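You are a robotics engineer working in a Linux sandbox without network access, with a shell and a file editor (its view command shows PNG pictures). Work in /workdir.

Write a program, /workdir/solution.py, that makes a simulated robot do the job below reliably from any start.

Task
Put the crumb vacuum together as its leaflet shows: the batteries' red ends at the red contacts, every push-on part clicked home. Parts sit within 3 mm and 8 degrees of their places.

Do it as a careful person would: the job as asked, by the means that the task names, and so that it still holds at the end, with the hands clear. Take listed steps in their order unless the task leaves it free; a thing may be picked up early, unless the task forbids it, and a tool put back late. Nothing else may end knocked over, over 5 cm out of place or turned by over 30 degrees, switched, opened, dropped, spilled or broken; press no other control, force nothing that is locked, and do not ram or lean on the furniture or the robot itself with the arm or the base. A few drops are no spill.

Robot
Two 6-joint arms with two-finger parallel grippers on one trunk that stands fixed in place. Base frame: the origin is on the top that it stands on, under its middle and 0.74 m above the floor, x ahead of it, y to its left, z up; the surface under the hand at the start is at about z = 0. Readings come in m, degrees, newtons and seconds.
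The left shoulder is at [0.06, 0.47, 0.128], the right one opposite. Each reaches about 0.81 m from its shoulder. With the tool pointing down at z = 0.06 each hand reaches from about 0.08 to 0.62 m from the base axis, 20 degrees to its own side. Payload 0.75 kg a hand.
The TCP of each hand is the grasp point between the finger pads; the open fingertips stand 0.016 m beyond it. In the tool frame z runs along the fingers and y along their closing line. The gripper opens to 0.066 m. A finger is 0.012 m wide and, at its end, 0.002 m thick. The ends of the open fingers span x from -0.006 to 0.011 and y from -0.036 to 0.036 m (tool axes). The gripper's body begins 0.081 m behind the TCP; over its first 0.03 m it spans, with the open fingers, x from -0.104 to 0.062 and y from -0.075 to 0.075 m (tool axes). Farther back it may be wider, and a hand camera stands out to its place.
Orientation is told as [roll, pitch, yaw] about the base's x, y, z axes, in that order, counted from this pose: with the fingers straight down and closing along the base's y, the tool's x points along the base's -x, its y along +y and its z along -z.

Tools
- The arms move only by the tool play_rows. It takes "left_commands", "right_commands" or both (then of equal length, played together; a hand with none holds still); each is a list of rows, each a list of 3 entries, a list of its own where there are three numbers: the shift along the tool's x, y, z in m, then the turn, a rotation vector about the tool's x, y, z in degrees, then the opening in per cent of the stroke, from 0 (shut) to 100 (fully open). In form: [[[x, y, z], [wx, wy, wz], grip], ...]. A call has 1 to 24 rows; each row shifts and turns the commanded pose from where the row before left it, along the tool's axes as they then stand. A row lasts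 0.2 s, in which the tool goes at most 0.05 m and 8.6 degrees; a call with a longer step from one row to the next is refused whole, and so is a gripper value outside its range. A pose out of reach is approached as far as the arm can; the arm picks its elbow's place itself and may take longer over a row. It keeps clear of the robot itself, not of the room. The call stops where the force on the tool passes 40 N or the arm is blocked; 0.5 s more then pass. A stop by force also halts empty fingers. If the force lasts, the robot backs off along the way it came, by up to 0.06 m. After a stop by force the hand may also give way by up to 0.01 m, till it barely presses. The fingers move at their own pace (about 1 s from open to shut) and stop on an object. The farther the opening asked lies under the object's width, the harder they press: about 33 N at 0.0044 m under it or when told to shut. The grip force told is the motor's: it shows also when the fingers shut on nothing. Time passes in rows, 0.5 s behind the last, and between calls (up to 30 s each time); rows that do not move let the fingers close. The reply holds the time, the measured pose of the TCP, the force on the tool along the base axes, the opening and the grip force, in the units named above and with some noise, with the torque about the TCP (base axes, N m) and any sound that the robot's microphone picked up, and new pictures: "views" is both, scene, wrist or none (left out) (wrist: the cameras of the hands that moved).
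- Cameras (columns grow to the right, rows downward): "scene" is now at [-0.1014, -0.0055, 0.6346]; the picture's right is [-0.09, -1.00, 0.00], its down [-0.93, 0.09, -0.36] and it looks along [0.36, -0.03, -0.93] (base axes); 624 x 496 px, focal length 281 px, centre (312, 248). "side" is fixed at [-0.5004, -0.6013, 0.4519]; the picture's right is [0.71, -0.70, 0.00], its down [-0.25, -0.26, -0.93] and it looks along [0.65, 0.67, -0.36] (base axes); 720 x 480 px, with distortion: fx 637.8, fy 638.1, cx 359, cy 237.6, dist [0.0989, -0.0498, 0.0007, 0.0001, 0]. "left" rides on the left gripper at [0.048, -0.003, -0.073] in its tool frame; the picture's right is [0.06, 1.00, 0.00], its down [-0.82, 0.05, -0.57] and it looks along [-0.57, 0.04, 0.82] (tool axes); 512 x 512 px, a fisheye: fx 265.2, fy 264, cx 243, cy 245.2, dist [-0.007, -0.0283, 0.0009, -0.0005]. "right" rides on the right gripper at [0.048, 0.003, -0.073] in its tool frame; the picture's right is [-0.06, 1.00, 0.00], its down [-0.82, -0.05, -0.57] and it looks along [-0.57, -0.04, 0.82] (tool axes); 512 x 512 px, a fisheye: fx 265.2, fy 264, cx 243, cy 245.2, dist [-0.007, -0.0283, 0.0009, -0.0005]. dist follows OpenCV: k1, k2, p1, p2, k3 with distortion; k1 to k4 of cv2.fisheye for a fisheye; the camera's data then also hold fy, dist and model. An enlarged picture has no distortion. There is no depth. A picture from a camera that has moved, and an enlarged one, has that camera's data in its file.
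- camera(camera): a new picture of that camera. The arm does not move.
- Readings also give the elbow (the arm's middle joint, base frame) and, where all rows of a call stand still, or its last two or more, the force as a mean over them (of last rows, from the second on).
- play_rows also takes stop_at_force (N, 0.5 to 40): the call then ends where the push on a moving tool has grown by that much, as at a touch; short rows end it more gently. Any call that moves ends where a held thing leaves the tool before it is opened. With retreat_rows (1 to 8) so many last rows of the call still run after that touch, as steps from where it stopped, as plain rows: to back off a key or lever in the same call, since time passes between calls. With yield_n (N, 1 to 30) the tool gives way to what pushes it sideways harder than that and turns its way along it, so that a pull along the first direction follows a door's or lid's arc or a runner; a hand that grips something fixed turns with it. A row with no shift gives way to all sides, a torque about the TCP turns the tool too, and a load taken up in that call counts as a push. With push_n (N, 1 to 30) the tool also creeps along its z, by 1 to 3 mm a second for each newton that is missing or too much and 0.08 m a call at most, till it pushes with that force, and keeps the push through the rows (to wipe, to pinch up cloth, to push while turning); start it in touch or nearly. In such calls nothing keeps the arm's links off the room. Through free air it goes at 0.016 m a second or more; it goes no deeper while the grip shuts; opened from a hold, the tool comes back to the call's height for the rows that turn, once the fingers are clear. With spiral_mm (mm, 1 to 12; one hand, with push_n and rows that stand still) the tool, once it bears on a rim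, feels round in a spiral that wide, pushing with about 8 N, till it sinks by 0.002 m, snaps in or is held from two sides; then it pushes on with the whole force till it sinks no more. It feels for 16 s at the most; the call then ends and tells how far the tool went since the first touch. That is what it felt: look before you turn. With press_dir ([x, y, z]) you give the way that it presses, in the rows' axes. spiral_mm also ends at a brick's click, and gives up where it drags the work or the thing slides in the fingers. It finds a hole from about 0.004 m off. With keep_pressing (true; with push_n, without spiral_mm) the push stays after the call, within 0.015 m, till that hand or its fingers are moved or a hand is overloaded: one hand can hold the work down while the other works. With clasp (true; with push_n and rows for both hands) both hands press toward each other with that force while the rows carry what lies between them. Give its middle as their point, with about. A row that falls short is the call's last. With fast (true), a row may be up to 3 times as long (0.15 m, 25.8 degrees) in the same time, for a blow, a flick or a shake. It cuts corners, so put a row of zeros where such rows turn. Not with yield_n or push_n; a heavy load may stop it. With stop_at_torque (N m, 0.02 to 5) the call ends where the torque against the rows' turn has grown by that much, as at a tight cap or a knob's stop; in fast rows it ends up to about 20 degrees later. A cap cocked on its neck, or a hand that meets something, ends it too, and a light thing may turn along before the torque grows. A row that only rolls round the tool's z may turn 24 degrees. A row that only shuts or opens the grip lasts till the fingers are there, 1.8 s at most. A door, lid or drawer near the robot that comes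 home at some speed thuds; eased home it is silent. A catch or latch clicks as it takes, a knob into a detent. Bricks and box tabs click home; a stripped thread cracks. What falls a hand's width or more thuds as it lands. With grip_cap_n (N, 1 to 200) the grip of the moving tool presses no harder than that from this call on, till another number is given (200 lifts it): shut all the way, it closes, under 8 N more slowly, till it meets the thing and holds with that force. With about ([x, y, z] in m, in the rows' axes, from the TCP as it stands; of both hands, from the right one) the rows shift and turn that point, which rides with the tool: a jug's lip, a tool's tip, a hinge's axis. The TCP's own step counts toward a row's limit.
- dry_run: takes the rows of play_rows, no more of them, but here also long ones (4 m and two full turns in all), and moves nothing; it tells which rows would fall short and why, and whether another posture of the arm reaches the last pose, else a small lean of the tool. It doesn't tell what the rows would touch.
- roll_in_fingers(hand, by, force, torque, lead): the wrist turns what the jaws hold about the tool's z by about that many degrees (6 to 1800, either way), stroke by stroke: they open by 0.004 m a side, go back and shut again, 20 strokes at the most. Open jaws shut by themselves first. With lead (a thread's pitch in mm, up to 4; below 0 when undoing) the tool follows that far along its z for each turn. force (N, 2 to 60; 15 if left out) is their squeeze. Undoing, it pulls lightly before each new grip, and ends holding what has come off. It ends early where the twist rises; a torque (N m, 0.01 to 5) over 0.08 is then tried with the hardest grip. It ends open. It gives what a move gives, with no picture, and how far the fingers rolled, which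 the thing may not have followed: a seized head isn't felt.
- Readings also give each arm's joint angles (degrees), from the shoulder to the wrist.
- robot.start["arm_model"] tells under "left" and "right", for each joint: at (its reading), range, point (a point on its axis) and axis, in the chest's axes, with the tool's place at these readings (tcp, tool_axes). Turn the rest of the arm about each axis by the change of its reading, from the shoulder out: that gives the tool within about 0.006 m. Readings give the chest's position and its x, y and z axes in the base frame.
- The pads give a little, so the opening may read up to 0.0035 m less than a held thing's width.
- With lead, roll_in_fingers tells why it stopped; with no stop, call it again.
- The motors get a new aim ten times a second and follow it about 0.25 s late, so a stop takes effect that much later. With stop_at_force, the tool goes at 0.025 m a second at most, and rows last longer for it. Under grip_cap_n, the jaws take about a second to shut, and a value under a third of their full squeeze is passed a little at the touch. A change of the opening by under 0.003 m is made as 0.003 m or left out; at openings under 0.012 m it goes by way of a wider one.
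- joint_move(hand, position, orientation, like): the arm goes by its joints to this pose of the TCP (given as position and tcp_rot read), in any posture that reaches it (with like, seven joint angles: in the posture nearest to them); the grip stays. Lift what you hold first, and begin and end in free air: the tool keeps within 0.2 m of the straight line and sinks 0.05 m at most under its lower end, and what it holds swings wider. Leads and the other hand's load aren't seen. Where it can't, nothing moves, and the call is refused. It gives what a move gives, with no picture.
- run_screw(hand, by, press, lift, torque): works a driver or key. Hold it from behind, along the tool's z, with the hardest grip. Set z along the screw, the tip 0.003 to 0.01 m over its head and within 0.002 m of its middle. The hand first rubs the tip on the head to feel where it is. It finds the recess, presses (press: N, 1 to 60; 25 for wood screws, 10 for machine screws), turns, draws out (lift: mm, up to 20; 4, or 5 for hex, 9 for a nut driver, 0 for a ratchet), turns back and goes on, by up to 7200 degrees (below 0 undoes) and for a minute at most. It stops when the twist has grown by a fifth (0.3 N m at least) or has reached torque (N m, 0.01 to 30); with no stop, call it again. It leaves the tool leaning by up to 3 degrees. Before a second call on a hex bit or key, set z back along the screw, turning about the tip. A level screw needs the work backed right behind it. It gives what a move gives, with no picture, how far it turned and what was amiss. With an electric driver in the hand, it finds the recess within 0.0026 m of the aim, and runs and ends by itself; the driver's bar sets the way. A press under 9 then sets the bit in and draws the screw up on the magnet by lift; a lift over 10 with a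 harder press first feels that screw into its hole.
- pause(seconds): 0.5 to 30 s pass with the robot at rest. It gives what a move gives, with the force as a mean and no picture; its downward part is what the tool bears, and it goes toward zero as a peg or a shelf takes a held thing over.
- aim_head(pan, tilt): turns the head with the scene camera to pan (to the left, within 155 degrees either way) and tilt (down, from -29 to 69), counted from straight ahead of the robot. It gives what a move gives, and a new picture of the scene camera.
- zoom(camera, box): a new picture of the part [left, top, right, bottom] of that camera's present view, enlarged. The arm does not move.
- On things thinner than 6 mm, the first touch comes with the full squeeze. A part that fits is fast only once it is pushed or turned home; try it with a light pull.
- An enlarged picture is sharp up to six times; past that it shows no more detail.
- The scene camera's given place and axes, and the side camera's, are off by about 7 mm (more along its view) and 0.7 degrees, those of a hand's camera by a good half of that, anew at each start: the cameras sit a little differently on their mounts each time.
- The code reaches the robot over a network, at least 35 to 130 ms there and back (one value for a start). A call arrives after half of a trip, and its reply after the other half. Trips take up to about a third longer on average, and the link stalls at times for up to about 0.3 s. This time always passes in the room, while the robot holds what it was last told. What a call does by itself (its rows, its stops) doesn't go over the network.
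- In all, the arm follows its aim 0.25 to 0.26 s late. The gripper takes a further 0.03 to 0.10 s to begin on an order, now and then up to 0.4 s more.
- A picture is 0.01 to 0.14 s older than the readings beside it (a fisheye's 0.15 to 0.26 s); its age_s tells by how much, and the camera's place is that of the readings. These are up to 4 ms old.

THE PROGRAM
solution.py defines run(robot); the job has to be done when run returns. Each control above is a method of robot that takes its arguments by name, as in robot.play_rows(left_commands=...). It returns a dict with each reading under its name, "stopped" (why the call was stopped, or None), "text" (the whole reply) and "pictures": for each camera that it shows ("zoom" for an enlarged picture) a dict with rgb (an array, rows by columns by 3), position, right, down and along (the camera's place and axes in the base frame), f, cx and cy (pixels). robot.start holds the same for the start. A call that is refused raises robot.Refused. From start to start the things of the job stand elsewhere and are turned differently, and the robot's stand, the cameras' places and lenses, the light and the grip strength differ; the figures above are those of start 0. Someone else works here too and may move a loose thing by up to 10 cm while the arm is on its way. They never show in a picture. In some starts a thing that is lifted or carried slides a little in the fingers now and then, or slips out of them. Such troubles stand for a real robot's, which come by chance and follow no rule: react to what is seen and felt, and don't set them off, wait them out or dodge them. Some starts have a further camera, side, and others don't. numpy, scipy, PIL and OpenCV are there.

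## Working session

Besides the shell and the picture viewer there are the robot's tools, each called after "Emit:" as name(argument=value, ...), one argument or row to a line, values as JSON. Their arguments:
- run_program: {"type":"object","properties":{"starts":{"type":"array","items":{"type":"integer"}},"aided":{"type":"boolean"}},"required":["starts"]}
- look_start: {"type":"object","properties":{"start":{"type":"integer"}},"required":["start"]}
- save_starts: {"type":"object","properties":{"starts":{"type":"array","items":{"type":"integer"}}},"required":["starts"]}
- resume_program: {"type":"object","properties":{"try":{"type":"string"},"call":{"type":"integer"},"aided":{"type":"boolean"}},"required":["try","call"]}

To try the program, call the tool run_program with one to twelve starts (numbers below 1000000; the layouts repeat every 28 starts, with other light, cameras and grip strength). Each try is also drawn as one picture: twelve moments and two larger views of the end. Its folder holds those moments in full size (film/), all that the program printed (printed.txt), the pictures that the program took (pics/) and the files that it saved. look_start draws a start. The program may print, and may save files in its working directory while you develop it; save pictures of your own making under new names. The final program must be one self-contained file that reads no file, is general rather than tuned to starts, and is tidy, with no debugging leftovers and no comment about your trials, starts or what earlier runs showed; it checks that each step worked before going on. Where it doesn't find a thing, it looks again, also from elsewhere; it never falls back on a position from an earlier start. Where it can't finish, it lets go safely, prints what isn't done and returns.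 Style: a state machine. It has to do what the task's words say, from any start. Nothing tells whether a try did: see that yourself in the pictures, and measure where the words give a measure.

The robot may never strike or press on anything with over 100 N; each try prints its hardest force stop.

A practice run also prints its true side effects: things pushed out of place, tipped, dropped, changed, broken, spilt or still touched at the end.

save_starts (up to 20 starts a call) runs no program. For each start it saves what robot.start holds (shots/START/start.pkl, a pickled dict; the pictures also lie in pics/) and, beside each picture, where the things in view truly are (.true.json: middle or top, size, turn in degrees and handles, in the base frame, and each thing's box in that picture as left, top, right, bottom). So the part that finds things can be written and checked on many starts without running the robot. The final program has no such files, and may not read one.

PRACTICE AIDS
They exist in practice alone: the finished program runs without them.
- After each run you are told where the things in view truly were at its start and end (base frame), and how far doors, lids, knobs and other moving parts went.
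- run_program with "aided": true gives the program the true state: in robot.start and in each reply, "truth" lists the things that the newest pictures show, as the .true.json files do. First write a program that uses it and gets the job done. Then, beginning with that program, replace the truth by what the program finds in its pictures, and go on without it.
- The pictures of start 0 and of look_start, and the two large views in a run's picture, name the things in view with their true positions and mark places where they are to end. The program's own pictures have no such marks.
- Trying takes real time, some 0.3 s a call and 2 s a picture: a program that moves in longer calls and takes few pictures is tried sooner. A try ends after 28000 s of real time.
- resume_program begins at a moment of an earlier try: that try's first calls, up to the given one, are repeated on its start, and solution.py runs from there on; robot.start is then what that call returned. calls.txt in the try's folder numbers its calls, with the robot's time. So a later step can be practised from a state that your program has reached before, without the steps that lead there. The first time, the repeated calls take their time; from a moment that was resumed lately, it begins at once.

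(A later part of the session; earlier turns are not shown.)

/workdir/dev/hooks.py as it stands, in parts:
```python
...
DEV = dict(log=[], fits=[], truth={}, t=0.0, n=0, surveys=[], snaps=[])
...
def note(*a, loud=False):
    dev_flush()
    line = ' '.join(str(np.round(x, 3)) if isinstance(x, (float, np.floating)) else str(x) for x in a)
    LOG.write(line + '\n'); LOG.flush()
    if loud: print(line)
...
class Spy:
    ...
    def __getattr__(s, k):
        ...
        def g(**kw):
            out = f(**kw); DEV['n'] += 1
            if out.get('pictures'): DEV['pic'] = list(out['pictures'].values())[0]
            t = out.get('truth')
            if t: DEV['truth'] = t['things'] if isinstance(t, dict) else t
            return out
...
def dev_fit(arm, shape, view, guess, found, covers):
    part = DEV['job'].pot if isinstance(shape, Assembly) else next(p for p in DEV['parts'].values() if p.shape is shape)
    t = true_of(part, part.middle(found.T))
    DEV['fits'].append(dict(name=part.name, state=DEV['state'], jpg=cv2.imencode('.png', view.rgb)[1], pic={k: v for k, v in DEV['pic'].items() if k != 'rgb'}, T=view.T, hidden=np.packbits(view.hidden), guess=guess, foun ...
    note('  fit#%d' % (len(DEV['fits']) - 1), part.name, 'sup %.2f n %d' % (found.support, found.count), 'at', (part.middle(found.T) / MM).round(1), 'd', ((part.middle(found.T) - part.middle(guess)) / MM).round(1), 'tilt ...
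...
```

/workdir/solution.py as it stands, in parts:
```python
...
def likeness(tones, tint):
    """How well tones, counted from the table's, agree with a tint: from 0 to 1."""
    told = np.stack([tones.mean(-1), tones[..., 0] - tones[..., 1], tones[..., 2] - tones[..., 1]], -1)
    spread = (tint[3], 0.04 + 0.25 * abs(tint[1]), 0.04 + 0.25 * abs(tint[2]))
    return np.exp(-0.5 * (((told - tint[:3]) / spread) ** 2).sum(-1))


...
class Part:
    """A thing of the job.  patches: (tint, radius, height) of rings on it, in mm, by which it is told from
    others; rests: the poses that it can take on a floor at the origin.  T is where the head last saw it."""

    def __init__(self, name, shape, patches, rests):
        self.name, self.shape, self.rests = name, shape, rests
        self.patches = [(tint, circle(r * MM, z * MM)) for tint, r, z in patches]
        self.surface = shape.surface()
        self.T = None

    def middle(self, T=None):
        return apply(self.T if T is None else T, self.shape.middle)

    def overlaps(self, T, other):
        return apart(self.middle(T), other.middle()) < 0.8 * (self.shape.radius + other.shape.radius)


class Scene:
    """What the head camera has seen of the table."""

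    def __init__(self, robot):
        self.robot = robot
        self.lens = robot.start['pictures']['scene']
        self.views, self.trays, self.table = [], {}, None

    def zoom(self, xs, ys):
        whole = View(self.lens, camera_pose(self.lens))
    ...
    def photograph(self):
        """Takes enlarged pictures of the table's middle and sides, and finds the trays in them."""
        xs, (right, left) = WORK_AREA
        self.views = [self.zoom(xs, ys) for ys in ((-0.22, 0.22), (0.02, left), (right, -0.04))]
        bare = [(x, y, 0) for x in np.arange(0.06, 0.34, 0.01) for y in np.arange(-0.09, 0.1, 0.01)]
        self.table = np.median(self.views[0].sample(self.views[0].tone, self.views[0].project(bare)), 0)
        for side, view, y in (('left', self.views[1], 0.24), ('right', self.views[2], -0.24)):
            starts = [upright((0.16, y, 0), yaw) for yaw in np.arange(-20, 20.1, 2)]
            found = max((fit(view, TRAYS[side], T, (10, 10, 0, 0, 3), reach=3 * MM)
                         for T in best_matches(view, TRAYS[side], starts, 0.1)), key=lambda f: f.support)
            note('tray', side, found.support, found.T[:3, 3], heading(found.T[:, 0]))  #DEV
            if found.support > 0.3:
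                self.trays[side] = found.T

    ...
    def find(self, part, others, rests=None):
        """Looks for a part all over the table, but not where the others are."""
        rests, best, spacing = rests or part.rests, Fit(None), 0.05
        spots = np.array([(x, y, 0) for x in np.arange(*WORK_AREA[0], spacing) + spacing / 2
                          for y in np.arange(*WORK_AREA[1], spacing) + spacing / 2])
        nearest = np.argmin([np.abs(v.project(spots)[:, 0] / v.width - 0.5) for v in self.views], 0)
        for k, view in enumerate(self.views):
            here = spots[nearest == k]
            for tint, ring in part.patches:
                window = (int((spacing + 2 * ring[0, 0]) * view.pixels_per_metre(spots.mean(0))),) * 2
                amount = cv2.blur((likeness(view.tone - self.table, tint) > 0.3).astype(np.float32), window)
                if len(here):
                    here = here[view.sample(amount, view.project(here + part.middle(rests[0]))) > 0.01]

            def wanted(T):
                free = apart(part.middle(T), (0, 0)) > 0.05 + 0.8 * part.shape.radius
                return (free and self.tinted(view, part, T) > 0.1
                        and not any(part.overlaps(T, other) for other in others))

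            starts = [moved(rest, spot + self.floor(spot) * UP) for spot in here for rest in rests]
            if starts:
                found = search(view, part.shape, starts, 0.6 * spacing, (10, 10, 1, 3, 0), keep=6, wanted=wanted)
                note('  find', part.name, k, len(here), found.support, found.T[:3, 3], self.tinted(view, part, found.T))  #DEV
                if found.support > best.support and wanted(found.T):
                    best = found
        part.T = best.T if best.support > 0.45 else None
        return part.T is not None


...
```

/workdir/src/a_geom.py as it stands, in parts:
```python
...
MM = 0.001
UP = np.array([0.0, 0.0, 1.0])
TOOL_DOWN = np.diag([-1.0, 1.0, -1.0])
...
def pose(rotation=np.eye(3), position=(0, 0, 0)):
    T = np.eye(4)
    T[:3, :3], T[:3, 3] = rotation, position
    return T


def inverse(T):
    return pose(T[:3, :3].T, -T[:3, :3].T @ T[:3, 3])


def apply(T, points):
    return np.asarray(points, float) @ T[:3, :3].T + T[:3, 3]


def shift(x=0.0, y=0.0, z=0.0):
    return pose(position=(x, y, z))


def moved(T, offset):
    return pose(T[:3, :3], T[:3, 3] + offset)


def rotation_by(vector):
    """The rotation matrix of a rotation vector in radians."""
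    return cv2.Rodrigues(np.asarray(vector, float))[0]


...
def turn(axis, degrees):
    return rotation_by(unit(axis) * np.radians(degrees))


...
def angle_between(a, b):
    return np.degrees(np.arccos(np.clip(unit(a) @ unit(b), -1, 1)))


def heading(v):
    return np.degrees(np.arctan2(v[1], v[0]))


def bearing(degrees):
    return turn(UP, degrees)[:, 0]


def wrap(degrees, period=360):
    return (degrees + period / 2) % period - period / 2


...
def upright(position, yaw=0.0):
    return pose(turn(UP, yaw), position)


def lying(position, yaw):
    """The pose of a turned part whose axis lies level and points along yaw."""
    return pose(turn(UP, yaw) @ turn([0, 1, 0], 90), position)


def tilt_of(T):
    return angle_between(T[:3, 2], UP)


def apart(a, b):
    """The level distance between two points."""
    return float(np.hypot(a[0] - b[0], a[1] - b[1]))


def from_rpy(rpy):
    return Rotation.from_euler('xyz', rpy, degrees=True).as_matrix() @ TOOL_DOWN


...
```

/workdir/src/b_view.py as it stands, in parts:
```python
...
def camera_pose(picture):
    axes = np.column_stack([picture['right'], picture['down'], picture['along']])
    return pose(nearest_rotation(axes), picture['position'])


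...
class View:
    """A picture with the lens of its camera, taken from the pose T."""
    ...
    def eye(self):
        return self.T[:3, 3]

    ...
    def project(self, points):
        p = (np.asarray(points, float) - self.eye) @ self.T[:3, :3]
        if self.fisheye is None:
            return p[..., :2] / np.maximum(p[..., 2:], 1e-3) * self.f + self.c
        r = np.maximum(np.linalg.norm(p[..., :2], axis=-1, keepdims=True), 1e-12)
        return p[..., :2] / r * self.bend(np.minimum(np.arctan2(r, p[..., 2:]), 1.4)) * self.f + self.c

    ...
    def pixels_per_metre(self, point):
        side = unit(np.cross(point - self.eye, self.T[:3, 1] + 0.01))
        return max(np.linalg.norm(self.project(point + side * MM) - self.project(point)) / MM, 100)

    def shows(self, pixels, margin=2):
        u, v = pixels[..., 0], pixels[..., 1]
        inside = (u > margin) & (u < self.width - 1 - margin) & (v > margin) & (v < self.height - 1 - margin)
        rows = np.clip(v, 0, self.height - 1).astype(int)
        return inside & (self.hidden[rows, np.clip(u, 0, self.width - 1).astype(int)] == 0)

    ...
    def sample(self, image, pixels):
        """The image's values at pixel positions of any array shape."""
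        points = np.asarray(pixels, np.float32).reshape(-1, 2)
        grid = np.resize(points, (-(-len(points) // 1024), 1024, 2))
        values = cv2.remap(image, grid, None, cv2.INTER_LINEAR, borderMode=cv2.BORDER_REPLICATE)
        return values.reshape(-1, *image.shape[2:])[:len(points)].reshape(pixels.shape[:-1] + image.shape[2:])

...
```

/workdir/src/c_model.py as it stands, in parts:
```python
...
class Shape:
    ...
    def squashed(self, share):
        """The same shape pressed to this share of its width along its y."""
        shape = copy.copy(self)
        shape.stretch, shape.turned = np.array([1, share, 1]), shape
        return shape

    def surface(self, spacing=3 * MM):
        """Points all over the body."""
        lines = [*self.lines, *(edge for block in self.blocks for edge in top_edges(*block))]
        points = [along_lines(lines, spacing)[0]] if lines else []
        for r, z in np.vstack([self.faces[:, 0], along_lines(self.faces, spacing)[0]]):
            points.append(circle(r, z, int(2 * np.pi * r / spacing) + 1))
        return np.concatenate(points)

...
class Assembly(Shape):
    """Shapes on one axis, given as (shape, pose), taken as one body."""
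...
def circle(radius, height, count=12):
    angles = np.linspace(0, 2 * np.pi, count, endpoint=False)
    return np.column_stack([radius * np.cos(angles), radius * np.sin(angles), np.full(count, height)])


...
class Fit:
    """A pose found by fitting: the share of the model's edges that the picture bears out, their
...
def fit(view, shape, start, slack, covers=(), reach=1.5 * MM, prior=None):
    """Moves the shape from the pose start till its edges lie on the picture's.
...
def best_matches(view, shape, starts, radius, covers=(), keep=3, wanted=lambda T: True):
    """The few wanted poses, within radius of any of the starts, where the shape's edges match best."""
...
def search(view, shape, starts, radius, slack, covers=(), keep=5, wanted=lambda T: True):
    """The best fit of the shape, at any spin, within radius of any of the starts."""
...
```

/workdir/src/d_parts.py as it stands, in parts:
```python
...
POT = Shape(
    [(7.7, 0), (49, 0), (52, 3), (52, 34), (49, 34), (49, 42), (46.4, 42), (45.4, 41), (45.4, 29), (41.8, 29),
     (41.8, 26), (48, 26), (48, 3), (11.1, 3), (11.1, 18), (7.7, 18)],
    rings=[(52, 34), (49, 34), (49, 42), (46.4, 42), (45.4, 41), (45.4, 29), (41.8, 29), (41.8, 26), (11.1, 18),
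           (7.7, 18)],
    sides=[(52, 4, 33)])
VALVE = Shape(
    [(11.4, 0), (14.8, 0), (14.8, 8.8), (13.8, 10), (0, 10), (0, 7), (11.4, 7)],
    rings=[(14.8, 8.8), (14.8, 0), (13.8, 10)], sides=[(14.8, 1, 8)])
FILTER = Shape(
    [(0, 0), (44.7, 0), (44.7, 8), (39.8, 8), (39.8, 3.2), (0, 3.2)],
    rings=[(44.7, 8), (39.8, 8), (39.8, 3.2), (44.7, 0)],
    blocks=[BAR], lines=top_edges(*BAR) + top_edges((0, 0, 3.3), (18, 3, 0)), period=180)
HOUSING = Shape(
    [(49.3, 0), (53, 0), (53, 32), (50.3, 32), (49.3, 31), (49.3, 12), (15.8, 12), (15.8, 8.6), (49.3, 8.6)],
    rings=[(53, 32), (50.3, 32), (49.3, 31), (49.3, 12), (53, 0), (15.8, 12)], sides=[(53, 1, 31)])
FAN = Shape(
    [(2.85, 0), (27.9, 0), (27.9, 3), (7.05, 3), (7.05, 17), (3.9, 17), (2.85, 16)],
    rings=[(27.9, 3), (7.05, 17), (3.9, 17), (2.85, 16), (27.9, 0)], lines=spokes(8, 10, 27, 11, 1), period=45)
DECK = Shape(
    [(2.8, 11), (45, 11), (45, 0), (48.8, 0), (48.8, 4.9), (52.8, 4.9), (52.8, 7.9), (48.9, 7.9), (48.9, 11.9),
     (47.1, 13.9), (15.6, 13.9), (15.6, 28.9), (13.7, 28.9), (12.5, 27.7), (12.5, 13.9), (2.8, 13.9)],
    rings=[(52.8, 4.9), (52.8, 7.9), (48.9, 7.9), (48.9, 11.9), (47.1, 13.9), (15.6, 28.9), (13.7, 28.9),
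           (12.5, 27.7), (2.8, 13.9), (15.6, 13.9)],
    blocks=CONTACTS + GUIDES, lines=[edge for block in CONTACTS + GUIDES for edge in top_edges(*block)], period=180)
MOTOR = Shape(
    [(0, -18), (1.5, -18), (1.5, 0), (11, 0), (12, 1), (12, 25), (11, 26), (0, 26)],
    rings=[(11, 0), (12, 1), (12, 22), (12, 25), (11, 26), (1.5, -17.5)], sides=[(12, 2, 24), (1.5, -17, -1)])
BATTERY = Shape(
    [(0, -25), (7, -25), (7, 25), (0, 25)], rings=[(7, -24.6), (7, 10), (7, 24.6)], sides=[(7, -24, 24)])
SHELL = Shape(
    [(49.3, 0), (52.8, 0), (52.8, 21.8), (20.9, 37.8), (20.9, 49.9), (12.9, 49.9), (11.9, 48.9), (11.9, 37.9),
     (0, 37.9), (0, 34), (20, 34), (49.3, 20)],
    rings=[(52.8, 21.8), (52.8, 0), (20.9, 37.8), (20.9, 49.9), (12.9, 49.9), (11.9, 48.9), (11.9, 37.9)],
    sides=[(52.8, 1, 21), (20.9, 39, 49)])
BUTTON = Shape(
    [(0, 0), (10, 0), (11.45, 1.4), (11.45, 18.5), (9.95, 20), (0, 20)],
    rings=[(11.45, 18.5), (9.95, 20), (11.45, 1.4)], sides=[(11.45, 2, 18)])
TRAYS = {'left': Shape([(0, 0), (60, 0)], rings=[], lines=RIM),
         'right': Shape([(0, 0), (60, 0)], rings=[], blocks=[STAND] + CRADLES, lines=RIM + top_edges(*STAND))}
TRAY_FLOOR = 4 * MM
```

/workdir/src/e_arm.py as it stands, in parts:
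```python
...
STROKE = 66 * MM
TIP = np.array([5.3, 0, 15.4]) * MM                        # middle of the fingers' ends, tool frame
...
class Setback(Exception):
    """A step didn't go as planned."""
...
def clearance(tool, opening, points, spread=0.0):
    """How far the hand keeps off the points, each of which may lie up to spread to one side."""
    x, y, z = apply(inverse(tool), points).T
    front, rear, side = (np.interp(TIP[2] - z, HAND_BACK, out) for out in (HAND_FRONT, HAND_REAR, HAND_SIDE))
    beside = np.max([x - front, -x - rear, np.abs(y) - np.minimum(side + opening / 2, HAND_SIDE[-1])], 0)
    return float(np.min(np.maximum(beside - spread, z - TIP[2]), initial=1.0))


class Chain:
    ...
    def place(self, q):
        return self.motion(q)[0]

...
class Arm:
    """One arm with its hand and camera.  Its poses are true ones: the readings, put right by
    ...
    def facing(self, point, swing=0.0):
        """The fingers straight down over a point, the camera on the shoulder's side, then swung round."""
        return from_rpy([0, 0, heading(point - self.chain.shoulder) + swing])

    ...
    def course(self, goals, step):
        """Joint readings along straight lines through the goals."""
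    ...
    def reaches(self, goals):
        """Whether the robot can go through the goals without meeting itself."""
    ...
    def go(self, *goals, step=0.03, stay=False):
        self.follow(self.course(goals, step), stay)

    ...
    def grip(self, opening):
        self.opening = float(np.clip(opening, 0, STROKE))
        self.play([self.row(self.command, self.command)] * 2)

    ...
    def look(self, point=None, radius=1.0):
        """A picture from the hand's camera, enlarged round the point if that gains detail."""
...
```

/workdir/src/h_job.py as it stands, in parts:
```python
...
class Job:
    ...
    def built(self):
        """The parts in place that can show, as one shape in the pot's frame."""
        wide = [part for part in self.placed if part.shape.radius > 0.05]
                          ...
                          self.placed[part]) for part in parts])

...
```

View /workdir/v/a.png

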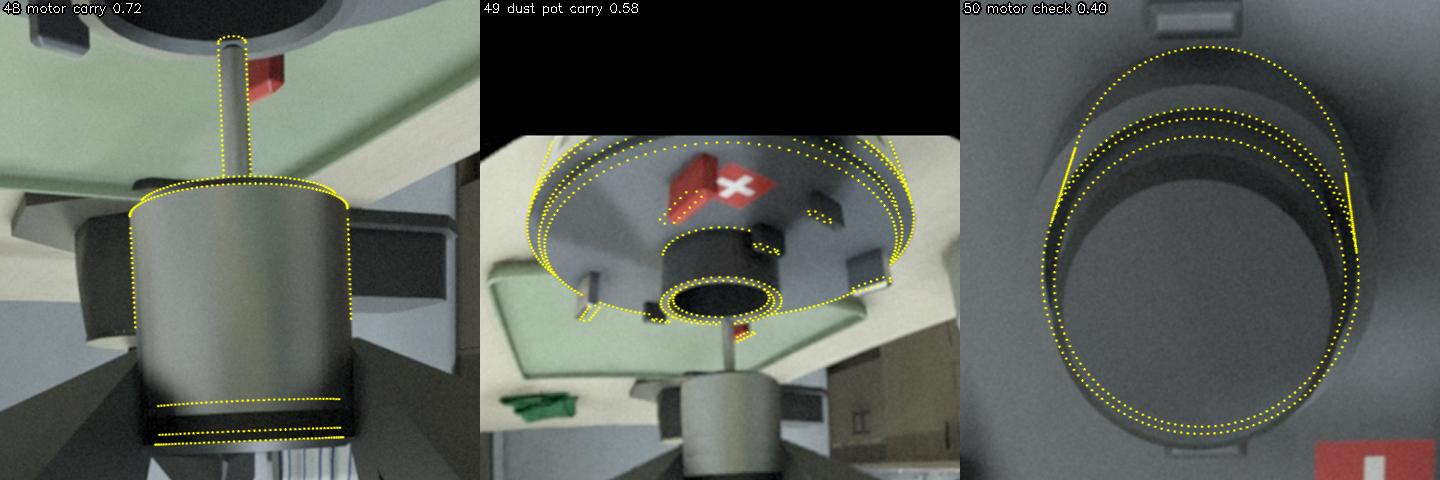

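```bash
cd /workdir && mkdir -p old && cp -r src old/src_v1 && cp dev/hooks.py old/hooks_v1.py && cat > src/f_scene.py <<'E'
# ---------------------------------------------------------------- the scene

# Tints, as log ratios to the table's colour: brightness, red against green, blue against green;
# then how much the brightness varies.
ORANGE, RED = (-0.27, 0.46, -0.55, 0.25), (-0.5, 0.75, 0.04, 0.3)
BLUE, TEAL = (-0.4, -0.3, 0.45, 0.25), (-0.4, -0.77, 0.09, 0.25)
WHITE, GREY, DARK = (0.25, -0.03, 0.08, 0.15), (-0.33, -0.03, 0.11, 0.2), (-0.7, -0.05, 0.08, 0.45)
WORK_AREA = ((-0.07, 0.38), (-0.52, 0.46))


def grid(xs, ys, spacing):
    """Spots on the table between these bounds."""
    return np.array([(x, y, 0) for x in np.arange(*xs, spacing) + spacing / 2
                     for y in np.arange(*ys, spacing) + spacing / 2])


def likeness(tones, tint):
    """How well tones, counted from the table's, agree with a tint: from 0 to 1."""
    told = np.stack([tones.mean(-1), tones[..., 0] - tones[..., 1], tones[..., 2] - tones[..., 1]], -1)
    spread = (tint[3], 0.04 + 0.25 * abs(tint[1]), 0.04 + 0.25 * abs(tint[2]))
    return np.exp(-0.5 * (((told - tint[:3]) / spread) ** 2).sum(-1))


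def redness(view, points):
    """How red the view shows these points: over 0 for red, under 0 for grey, 0 where it can't tell."""
    pixels = view.project(points)
    tones = view.sample(view.tone, pixels)
    return float(np.mean((tones[:, 0] - tones[:, 1] - 0.3) * view.shows(pixels)))


def standing(shape):
    return [shift(z=-shape.bottom)]


def on_its_side(shape):
    return [lying(shape.radius * UP, yaw) @ shift(z=-shape.middle[2]) for yaw in range(0, 360, 12)]


class Part:
    """A thing of the job.  patches: (tint, radius, height) of rings on it, in mm, by which it is told from
    others; rests: the poses that it can take on a floor at the origin.  T is where the head has it."""

    def __init__(self, name, shape, patches, rests):
        self.name, self.shape, self.rests = name, shape, rests
        self.patches = [(tint, circle(r * MM, z * MM)) for tint, r, z in patches]
        self.surface = shape.surface()
        self.outer = shape.radius > 50 * MM     # it makes the vacuum's outside
        self.T = None

    def middle(self, T=None):
        return apply(self.T if T is None else T, self.shape.middle)

    def top(self, T):
        return apply(T, self.surface)[:, 2].max()

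    def overlaps(self, T, other):
        return apart(self.middle(T), other.middle()) < 0.8 * (self.shape.radius + other.shape.radius)


class Stack(Part):
    """The dust pot with what is built on it.  placed: each part's pose in the pot's frame."""

    def __init__(self, placed):
        parts = list(placed)
        *lower, upper = [part for part in parts if part.outer]
        shape = Assembly([(part.shape if part is upper else part.shape.turned, placed[part])
                          for part in lower + parts[parts.index(upper):]])
        super().__init__(parts[0].name, shape, [], [np.eye(4)])
        self.placed = placed
        self.patches = [(tint, apply(placed[upper], ring)) for tint, ring in upper.patches]
        self.surface = np.concatenate([apply(T, part.surface) for part, T in placed.items()])


class Scene:
    """What the head camera has seen of the table."""

    def __init__(self, robot):
        self.robot = robot
        self.lens = robot.start['pictures']['scene']
        self.views, self.trays = [], {}

    def zoom(self, xs, ys):
        whole = View(self.lens, camera_pose(self.lens))
        corners = whole.project([(x, y, z) for x in xs for y in ys for z in (0, 0.05)])
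        box = np.clip([corners.min(0), corners.max(0)], 0, (whole.width - 1, whole.height - 1))
        picture = self.robot.zoom(camera='scene', box=[int(b) for b in box.ravel()])['pictures']['zoom']
        return View(picture, camera_pose(picture))

    def photograph(self):
        """Takes enlarged pictures of the table's middle and sides, and finds the trays in them."""
        xs, (right, left) = WORK_AREA
        self.views = [self.zoom(xs, ys) for ys in ((-0.22, 0.22), (0.02, left), (right, -0.04))]
        for side, view, y in (('left', self.views[1], 0.24), ('right', self.views[2], -0.24)):
            starts = [upright((0.16, y, 0), yaw) for yaw in np.arange(-20, 20.1, 2)]
            found = max((fit(view, TRAYS[side], T, (10, 10, 0, 0, 3), reach=3 * MM)
                         for T in best_matches(view, TRAYS[side], starts, 0.1)), key=lambda f: f.support)
            note('tray', side, found.support, found.T[:3, 3], heading(found.T[:, 0]))  #DEV
            if found.support > 0.3:
                self.trays[side] = found.T

    def floor(self, points):
        """The height of the table or tray under each point."""
        inside = [np.all(np.abs(apply(inverse(T), points)[..., :2]) < (0.133, 0.128), -1) for T in self.trays.values()]
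        return TRAY_FLOOR * np.any([np.zeros(np.shape(points)[:-1], bool)] + inside, 0)

    def table_tone(self, view):
        """The table's colour, from the bare stretches between and beside the trays."""
        spots = grid((0.06, 0.34), (-0.46, 0.46), 0.01)
        pixels = view.project(spots[self.floor(spots) == 0])
        return np.median(view.sample(view.tone, pixels[view.shows(pixels)]), 0) if view.shows(pixels).any() else 0

    def find(self, part, others, views):
        """Looks for a part all over the table, but not where the others are."""
        best, spacing, table = Fit(None), 0.05, self.table_tone(views[0])
        spots = grid(*WORK_AREA, spacing)
        nearest = np.argmin([np.abs(view.project(spots)[:, 0] / view.width - 0.5) for view in views], 0)
        for k, view in enumerate(views):
            here = spots[(nearest == k) & view.shows(view.project(spots), -40)]
            for tint, ring in part.patches:
                if len(here):
                    window = (int((spacing + 2 * ring[0, 0]) * view.pixels_per_metre(here.mean(0))),) * 2
                    amount = cv2.blur((likeness(view.tone - table, tint) > 0.3).astype(np.float32), window)
                    here = here[view.sample(amount, view.project(here + part.middle(part.rests[0]))) > 0.01]

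            def wanted(T):
                tones = [(tint, view.sample(view.tone, view.project(apply(T, ring)))) for tint, ring in part.patches]
                return (apart(part.middle(T), (0, 0)) > 0.05 + 0.8 * part.shape.radius
                        and all(np.median(likeness(tone - table, tint)) > 0.1 for tint, tone in tones)
                        and not any(part.overlaps(T, other) for other in others))

            starts = [moved(rest, spot + self.floor(spot) * UP) for spot in here for rest in part.rests]
            if starts:
                found = search(view, part.shape, starts, 0.6 * spacing, (10, 10, 1, 3, 0), keep=6, wanted=wanted)
                note('  find', part.name, k, len(here), found.support, found.T[:3, 3])  #DEV
                if found.support > best.support and wanted(found.T):
                    best = found
        part.T = best.T if best.support > 0.45 else None
        return part.T is not None


E
cat > src/g_steps.py <<'E'
# ---------------------------------------------------------------- the leaflet's steps

ALL_ROUND = range(0, 360, 15)


def from_above(height, yaws=ALL_ROUND):
    """Poses of the tool in a standing part's frame, with the fingers' ends at a height in mm."""
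    return [upright(height * MM * UP, yaw) @ pose(TOOL_DOWN) @ shift(*-TIP) for yaw in yaws]


def across(along, depth, yaw, lean=0):
    """A pose of the tool in a lying part's frame, with the fingers' ends so many mm along its axis and under
    it.  At yaw 0 the camera is toward the part's bottom; a lean takes the wrist away from the camera's side."""
    turned = pose(from_rpy([0, 0, yaw]) @ turn([0, 1, 0], lean), np.array([along, 0, -depth]) * MM)
    return inverse(lying((0, 0, 0), 0)) @ turned @ shift(*-TIP)


class Step:
    """One part put on its base.  Lengths are given in mm and forces in N.

    seat: the part's pose in the base's frame; entry: how far over the seat it can first touch;
    grips: ways to hold it for fitting; spare: ways to hold it only to lay it down better;
    width: its thickness between the fingers; shut: how far they close, if it is soft;
    force: how hard it may be pushed while held; short: how far over its seat it is let go;
    presses: ways to push it home with the fingertips, which then stand span apart; snaps: whether it clicks.
    """

    def __init__(self, part, base, seat, entry, grips, width, presses, span=0, spare=(), shut=0, force=34, short=0,
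                 snaps=True):
        self.part, self.base, self.seat, self.force, self.snaps = part, base, seat, force, snaps
        self.grips, self.spare, self.presses = grips, spare, presses
        self.entry, self.width, self.span, self.shut, self.short = np.array([entry, width, span, shut, short]) * MM


def leaflet():
    """The steps that build the vacuum, beginning with the dust pot that stands on the table."""
    pot = Part('dust pot', POT, [], standing(POT))
    valve = Part('inlet valve', VALVE, [(ORANGE, 8, 10)], standing(VALVE))
    mesh = Part('mesh filter', FILTER, [(BLUE, 42.3, 8)], standing(FILTER))
    housing = Part('fan housing', HOUSING, [(WHITE, 36, 12)], standing(HOUSING))
    fan = Part('fan wheel', FAN, [(RED, 17, 5)], standing(FAN))
    deck = Part('battery deck', DECK, [(GREY, 42, 14)], standing(DECK))
    motor = Part('motor', MOTOR, [(DARK, 8, 12)], on_its_side(MOTOR) + standing(MOTOR))
    shell = Part('top shell', SHELL, [(TEAL, 36, 30)], standing(SHELL))
    button = Part('push button', BUTTON, [(WHITE, 4, 20)], standing(BUTTON))
    slanting = [upright((0, 0, 0), yaw) @ across(18, 4, 0, lean) for lean in (30, 22) for yaw in ALL_ROUND]
    batteries = [
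        Step(Part(name, BATTERY, [(RED, 2, 18), (DARK, 2, -8)], on_its_side(BATTERY)), deck,
             lying((sign * 28 * MM, 0, 20.9 * MM), sign * 90), 12, [across(16, 3, 0), across(-16, 3, 180)], 14,
             [across(0, -7, yaw) for yaw in (90, 270)], span=20, spare=[across(0, 3, yaw) for yaw in (0, 180)], force=3)
        for name, sign in (('first battery', 1), ('second battery', -1))]
    return [
        Step(pot, None, np.eye(4), 0, from_above(8), 22.2, []),
        Step(valve, pot, shift(z=12 * MM), 6, from_above(3), 29.6, from_above(10), span=14, shut=25, force=9),
        Step(mesh, pot, shift(z=29 * MM), 13, from_above(5, (0, 180)), 6, from_above(12), force=9, snaps=False),
        Step(housing, pot, shift(z=34 * MM), 8, from_above(13.3), 5, from_above(12), span=44),
        Step(fan, housing, shift(z=12 * MM), 8.5, from_above(11.5), 14.1, from_above(17), force=14, snaps=False),
        Step(deck, housing, shift(z=27 * MM), 5, from_above(17, (0, 180)), 31.2, from_above(13.9, (0, 180)), span=40),
        Step(motor, deck, shift(z=14 * MM), 18, slanting + from_above(18), 24, from_above(26), force=3, short=5,
             spare=[across(along, 4, yaw) for along in (13, 6, 20) for yaw in (0, 180)]),
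        *batteries,
        Step(shell, deck, shift(z=8 * MM), 6, from_above(40), 41.8, from_above(49.9), span=31),
        Step(button, shell, shift(z=38 * MM), 12, from_above(13), 22.9, from_above(20))]


E
cat > src/h_bench.py <<'E'
# ---------------------------------------------------------------- the bench

PARKED = {side: pose(TOOL_DOWN, (0.27, y, 0.25)) for side, y in (('left', 0.42), ('right', -0.42))}
REACH = 0.535               # from a shoulder to the farthest place where its arm can build
FINGER_ROOM = 5 * MM        # between each open finger and the part
GOOD_FIT = 0.42


def at_height(T, z):
    return moved(T, (z - T[2, 3]) * UP)


def varied(T, centre, heights=(0,), turns=((0, 0, 0),)):
    """The pose raised by each of the heights (mm) and turned about the centre by each rotation vector (degrees)."""
    return [pose(rotation_by(np.radians(vector)), centre + height * MM * UP) @ shift(*-centre) @ T
            for height in heights for vector in turns]


def tilts(*angles):
    return [bearing(way) * angle for angle in angles for way in range(0, 360, 45)]


def levelled(T, shape, yaw, within=5):
    """A measured pose set level, unless it is really askew; a standing part is also spun to near the yaw."""
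    if abs(tilt_of(T) - 90) < within:
        return lying(apply(T, shape.middle), heading(T[:, 2])) @ shift(*-shape.middle)
    spin = wrap(yaw - heading(T[:, 0]))
    if tilt_of(T) < 45:
        T = T @ upright((0, 0, 0), spin - wrap(spin, 180) * (shape.period == 180))
    return upright(T[:3, 3], heading(T[:, 0])) if tilt_of(T) < within else T


def easiest(options):
    """The poses among (cost, pose) pairs that can be had at all, the cheapest first."""
    return [T for cost, T in sorted(options, key=lambda option: option[0]) if np.isfinite(cost)]


class Bench:
    """What is known of the work, and the moves and measurements that the states share."""

    def __init__(self, robot):
        self.robot, self.scene = robot, Scene(robot)
        self.arms = [Arm(robot, side) for side in PARKED]
        self.arm = self.arms[0]                 # the one at work; the other is parked
        first, *self.todo = leaflet()
        self.done = [first]
        self.stack = Stack({first.part: first.seat})
        self.site = np.eye(4)                   # the stack's pose, as the hand measures it
        self.found = None                       # the part's pose, as the hand measures it
        self.grip = self.held = None            # the tool's planned pose on the part; the part's on the tool

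    @property
    def step(self):
        return self.todo[0]

    @property
    def part(self):
        return self.step.part

    @property
    def seat(self):
        return self.site @ self.stack.placed[self.step.base] @ self.step.seat

    def loose(self):
        return [step.part for step in self.todo if step.part.T is not None]

    def nearest_arm(self, point):
        return min(self.arms, key=lambda arm: apart(point, arm.chain.shoulder))

    # ---- room to move

    def obstacles(self, but=None):
        """Points on all that stands on the table, as the hand would measure them."""
        points = [apply(part.T, part.surface) + self.arm.drift for part in self.loose() if part is not but]
        points += [apply(T, TRAYS[side].surface()) + self.arm.drift for side, T in self.scene.trays.items()]
        if self.stack.T is not None and self.stack is not but:
            points.append(apply(self.site, self.stack.surface))
        return np.concatenate([np.zeros((1, 3))] + points)

    def lifted(self, tool, points, margin, spread):
        """The lowest pose, from this one straight up, at which the hand and its load clear the points."""
        points = points[np.hypot(*(points - tool[:3, 3])[:, :2].T) < 0.25]
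        if self.held is not None:
            load = apply(tool @ self.held, self.part.surface)
            middle = load.mean(0)
            under = np.hypot(*(points - middle)[:, :2].T) < np.hypot(*(load - middle)[:, :2].T).max() + spread
            tool = moved(tool, max(points[under, 2].max(initial=TRAY_FLOOR) + margin - load[:, 2].min(), 0) * UP)
        while clearance(tool, self.arm.opening, points, spread) < margin:
            tool = moved(tool, 4 * MM * UP)
        return tool

    def travel(self, goals, spread=20 * MM):
        """Goes to the first of the goals that can be reached, over all that is in the way but as low as is safe.
        spread: how far things near the goal may lie from where they are thought to be."""
        arm, points = self.arm, self.obstacles()
        for goal in goals:
            goal = self.lifted(goal, points, 6 * MM, spread)
            try:
                line = [arm.goal] + [arm.chain.place(q + arm.offsets) for q in arm.course([goal], 0.04)]
            except Setback:
                continue
            needed = [self.lifted(T, points, 10 * MM, 20 * MM)[2, 3] for T in line]
            for least in (0, 0.12, 0.18):
                heights = [max(least, *needed[max(k - 1, 0):k + 2]) for k in range(len(line))]
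                path = [at_height(T, z) for T, z in zip(line, heights)] + [goal]
                if arm.reaches(path):
                    arm.go(path[0], step=0.015)
                    return arm.go(*path[1:], step=0.045, stay=True)
        raise Setback(f'the {arm.side} hand has no way to its goal')

    def hover(self, point, swing=0, lean=0, spread=20 * MM):
        """Brings the open hand over a point to look at it, turned as asked or as near to that as it can be."""
        arm = self.arm
        arm.opening = STROKE
        turns = [arm.facing(point, share * swing) @ turn([0, 1, 0], lean + more)
                 for more in (0, -20, 15) for share in (1, 0.5, 0)[:3 if swing else 1]]
        self.travel((pose(R, point - R @ (0.01, 0, 0.056)) for R in turns), spread)

    def park(self):
        if np.abs(self.arm.goal - PARKED[self.arm.side]).max() > 0.05:
            self.travel([PARKED[self.arm.side]])

    def let_go(self):
        """Opens the fingers a little and draws them back."""
        arm = self.arm
        arm.grip(self.step.width + (4 * MM if self.part.shape is BATTERY else 2 * FINGER_ROOM))
        self.found, self.held = arm.tool @ self.held, None
        self.part.T = moved(self.found, -arm.drift)
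        arm.go(arm.goal @ shift(z=-0.03), step=6 * MM)

    def free_spot(self, spots, enough, but=None):
        """The first of the spots with enough room round it, or else the one with the most."""
        points = self.obstacles(but)
        room = KDTree(points[points[:, 2] > 2 * TRAY_FLOOR, :2]).query(spots[:, :2])[0]
        spot = spots[np.argmax(np.minimum(room, enough))]
        return spot + self.scene.floor(spot - self.arm.drift) * UP

    # ---- measuring with the hand's camera

    def measure(self, part, guesses, radius, slack, covers=(), wider=(), shapes=None):
        """The part's pose in a new picture.  It is sought within radius of the guesses, and then of the wider ones."""
        view = self.arm.look(part.middle(guesses[0]), part.shape.size + radius + 10 * MM * bool(wider))
        for starts, more in ((guesses, 0), (wider, 10 * MM)):
            if starts:
                found = max((search(view, shape, starts, radius + more, slack, covers)
                             for shape in shapes or [part.shape]), key=lambda f: f.support)
                dev_fit(self.arm, part, view, starts[0], found, covers)  #DEV
                if found.support > GOOD_FIT:
                    return found.T
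        raise Setback(f'the {part.name} is not where it was expected')

    def measure_part(self, radius, heights=(0,), covers=()):
        """Measures the next part where it rests, level or askew."""
        T, middle = self.found, self.part.middle(self.found)
        turns = [UP * yaw for yaw in (0, -8, 8)[:3 if tilt_of(T) > 45 else 1]]
        T = self.measure(self.part, varied(T, middle, heights, turns), radius, (10, 10, 3, 3, 0), covers,
                         wider=varied(T, middle, (2, 7, 12), tilts(8, 17)))
        self.found = levelled(T, self.part.shape, heading(self.found[:, 0]))

    def measure_load(self):
        """Measures the part in the fingers, where it may have slid or swung."""
        arm, step, shapes = self.arm, self.step, None
        if step.shut:
            shares = np.minimum(arm.width / step.width + np.arange(-0.01, 0.045, 0.01), 1)
            shapes = [step.part.shape.squashed(share) for share in np.unique(shares)]
            self.held = self.held @ upright((0, 0, 0), heading(inverse(self.held)[:, 0]))
        T, pads = arm.tool @ self.held, apply(arm.tool, TIP - 4 * MM * UP)
        swings = [arm.tool[:3, 1] * angle for angle in range(-40, 41, 8)]
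        T = self.measure(step.part, varied(T, pads, (0, -3, 3)), 4 * MM, (3, 3, 3, 4, 0), shapes=shapes,
                         wider=varied(T, pads, (0, -4, -8), swings))
        self.held = inverse(arm.tool) @ T

    def measure_stack(self, radius, slack=(10, 10, 1.5, 0.7, 0), covers=(), heights=(0,)):
        """Measures what is built.  The tilt that it seems to have is kept: that is the hand's own error."""
        shape, yaw = self.stack.shape, heading(self.site[:, 0])
        guess = upright(apply(self.site, shape.top * UP) - shape.top * UP, yaw)
        T = self.measure(self.stack, varied(guess, shape.middle, heights), radius, slack, covers)
        spin = yaw - heading(T[:, 0])
        self.site = T @ upright((0, 0, 0), spin - wrap(spin, 180) * bool(shape.period))

    # ---- planning

    def grasps(self, T, grips):
        """The tool's poses that grip the part at T clear of all else: the best first."""
        points, options = self.obstacles(self.part), []
        for tool in (T @ grip for grip in grips):
            lean, slope = angle_between(tool[:3, 2], -UP), abs(angle_between(tool[:3, 1], UP) - 90)
            if lean < 65 and slope < 25:
                room = clearance(tool, self.step.width + 2 * FINGER_ROOM, points) / MM
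                if room > -2:
                    awkward = slope / 3 + min(lean, abs(lean - 30)) / 15
                    options.append((self.arm.effort(tool) + awkward - 3 * min(room, 5), tool))
        return easiest(options)

    def placements(self, held):
        """The tool's poses that put the part, so held, on its seat: the easiest first."""
        down = inverse(held)[:3, 2]
        spins = [np.degrees(np.arctan2(-down[1], down[0])) * -1] if tilt_of(self.seat) > 45 else range(0, 360, 10)
        tools = [self.seat @ upright((0, 0, 0), spin) @ inverse(held) for spin in spins]
        return easiest((self.arm.effort(moved(tool, 0.03 * UP)), tool) for tool in tools)


E
grep -n "rolls = " -B3 -A3 old/src_v1/h_job.py
```

```text
131-        seat = self.seat()
132-        if tilt_of(seat) > 45:
133-            down = inverse(held)[:3, 2]
134:            rolls = [np.degrees(np.arctan2(-down[1], down[0]))]
135-        else:
136:            rolls = range(0, 360, 10)
137-        options = []
138-        for roll in rolls:
139-            tool = seat @ upright((0, 0, 0), roll) @ inverse(held)
```

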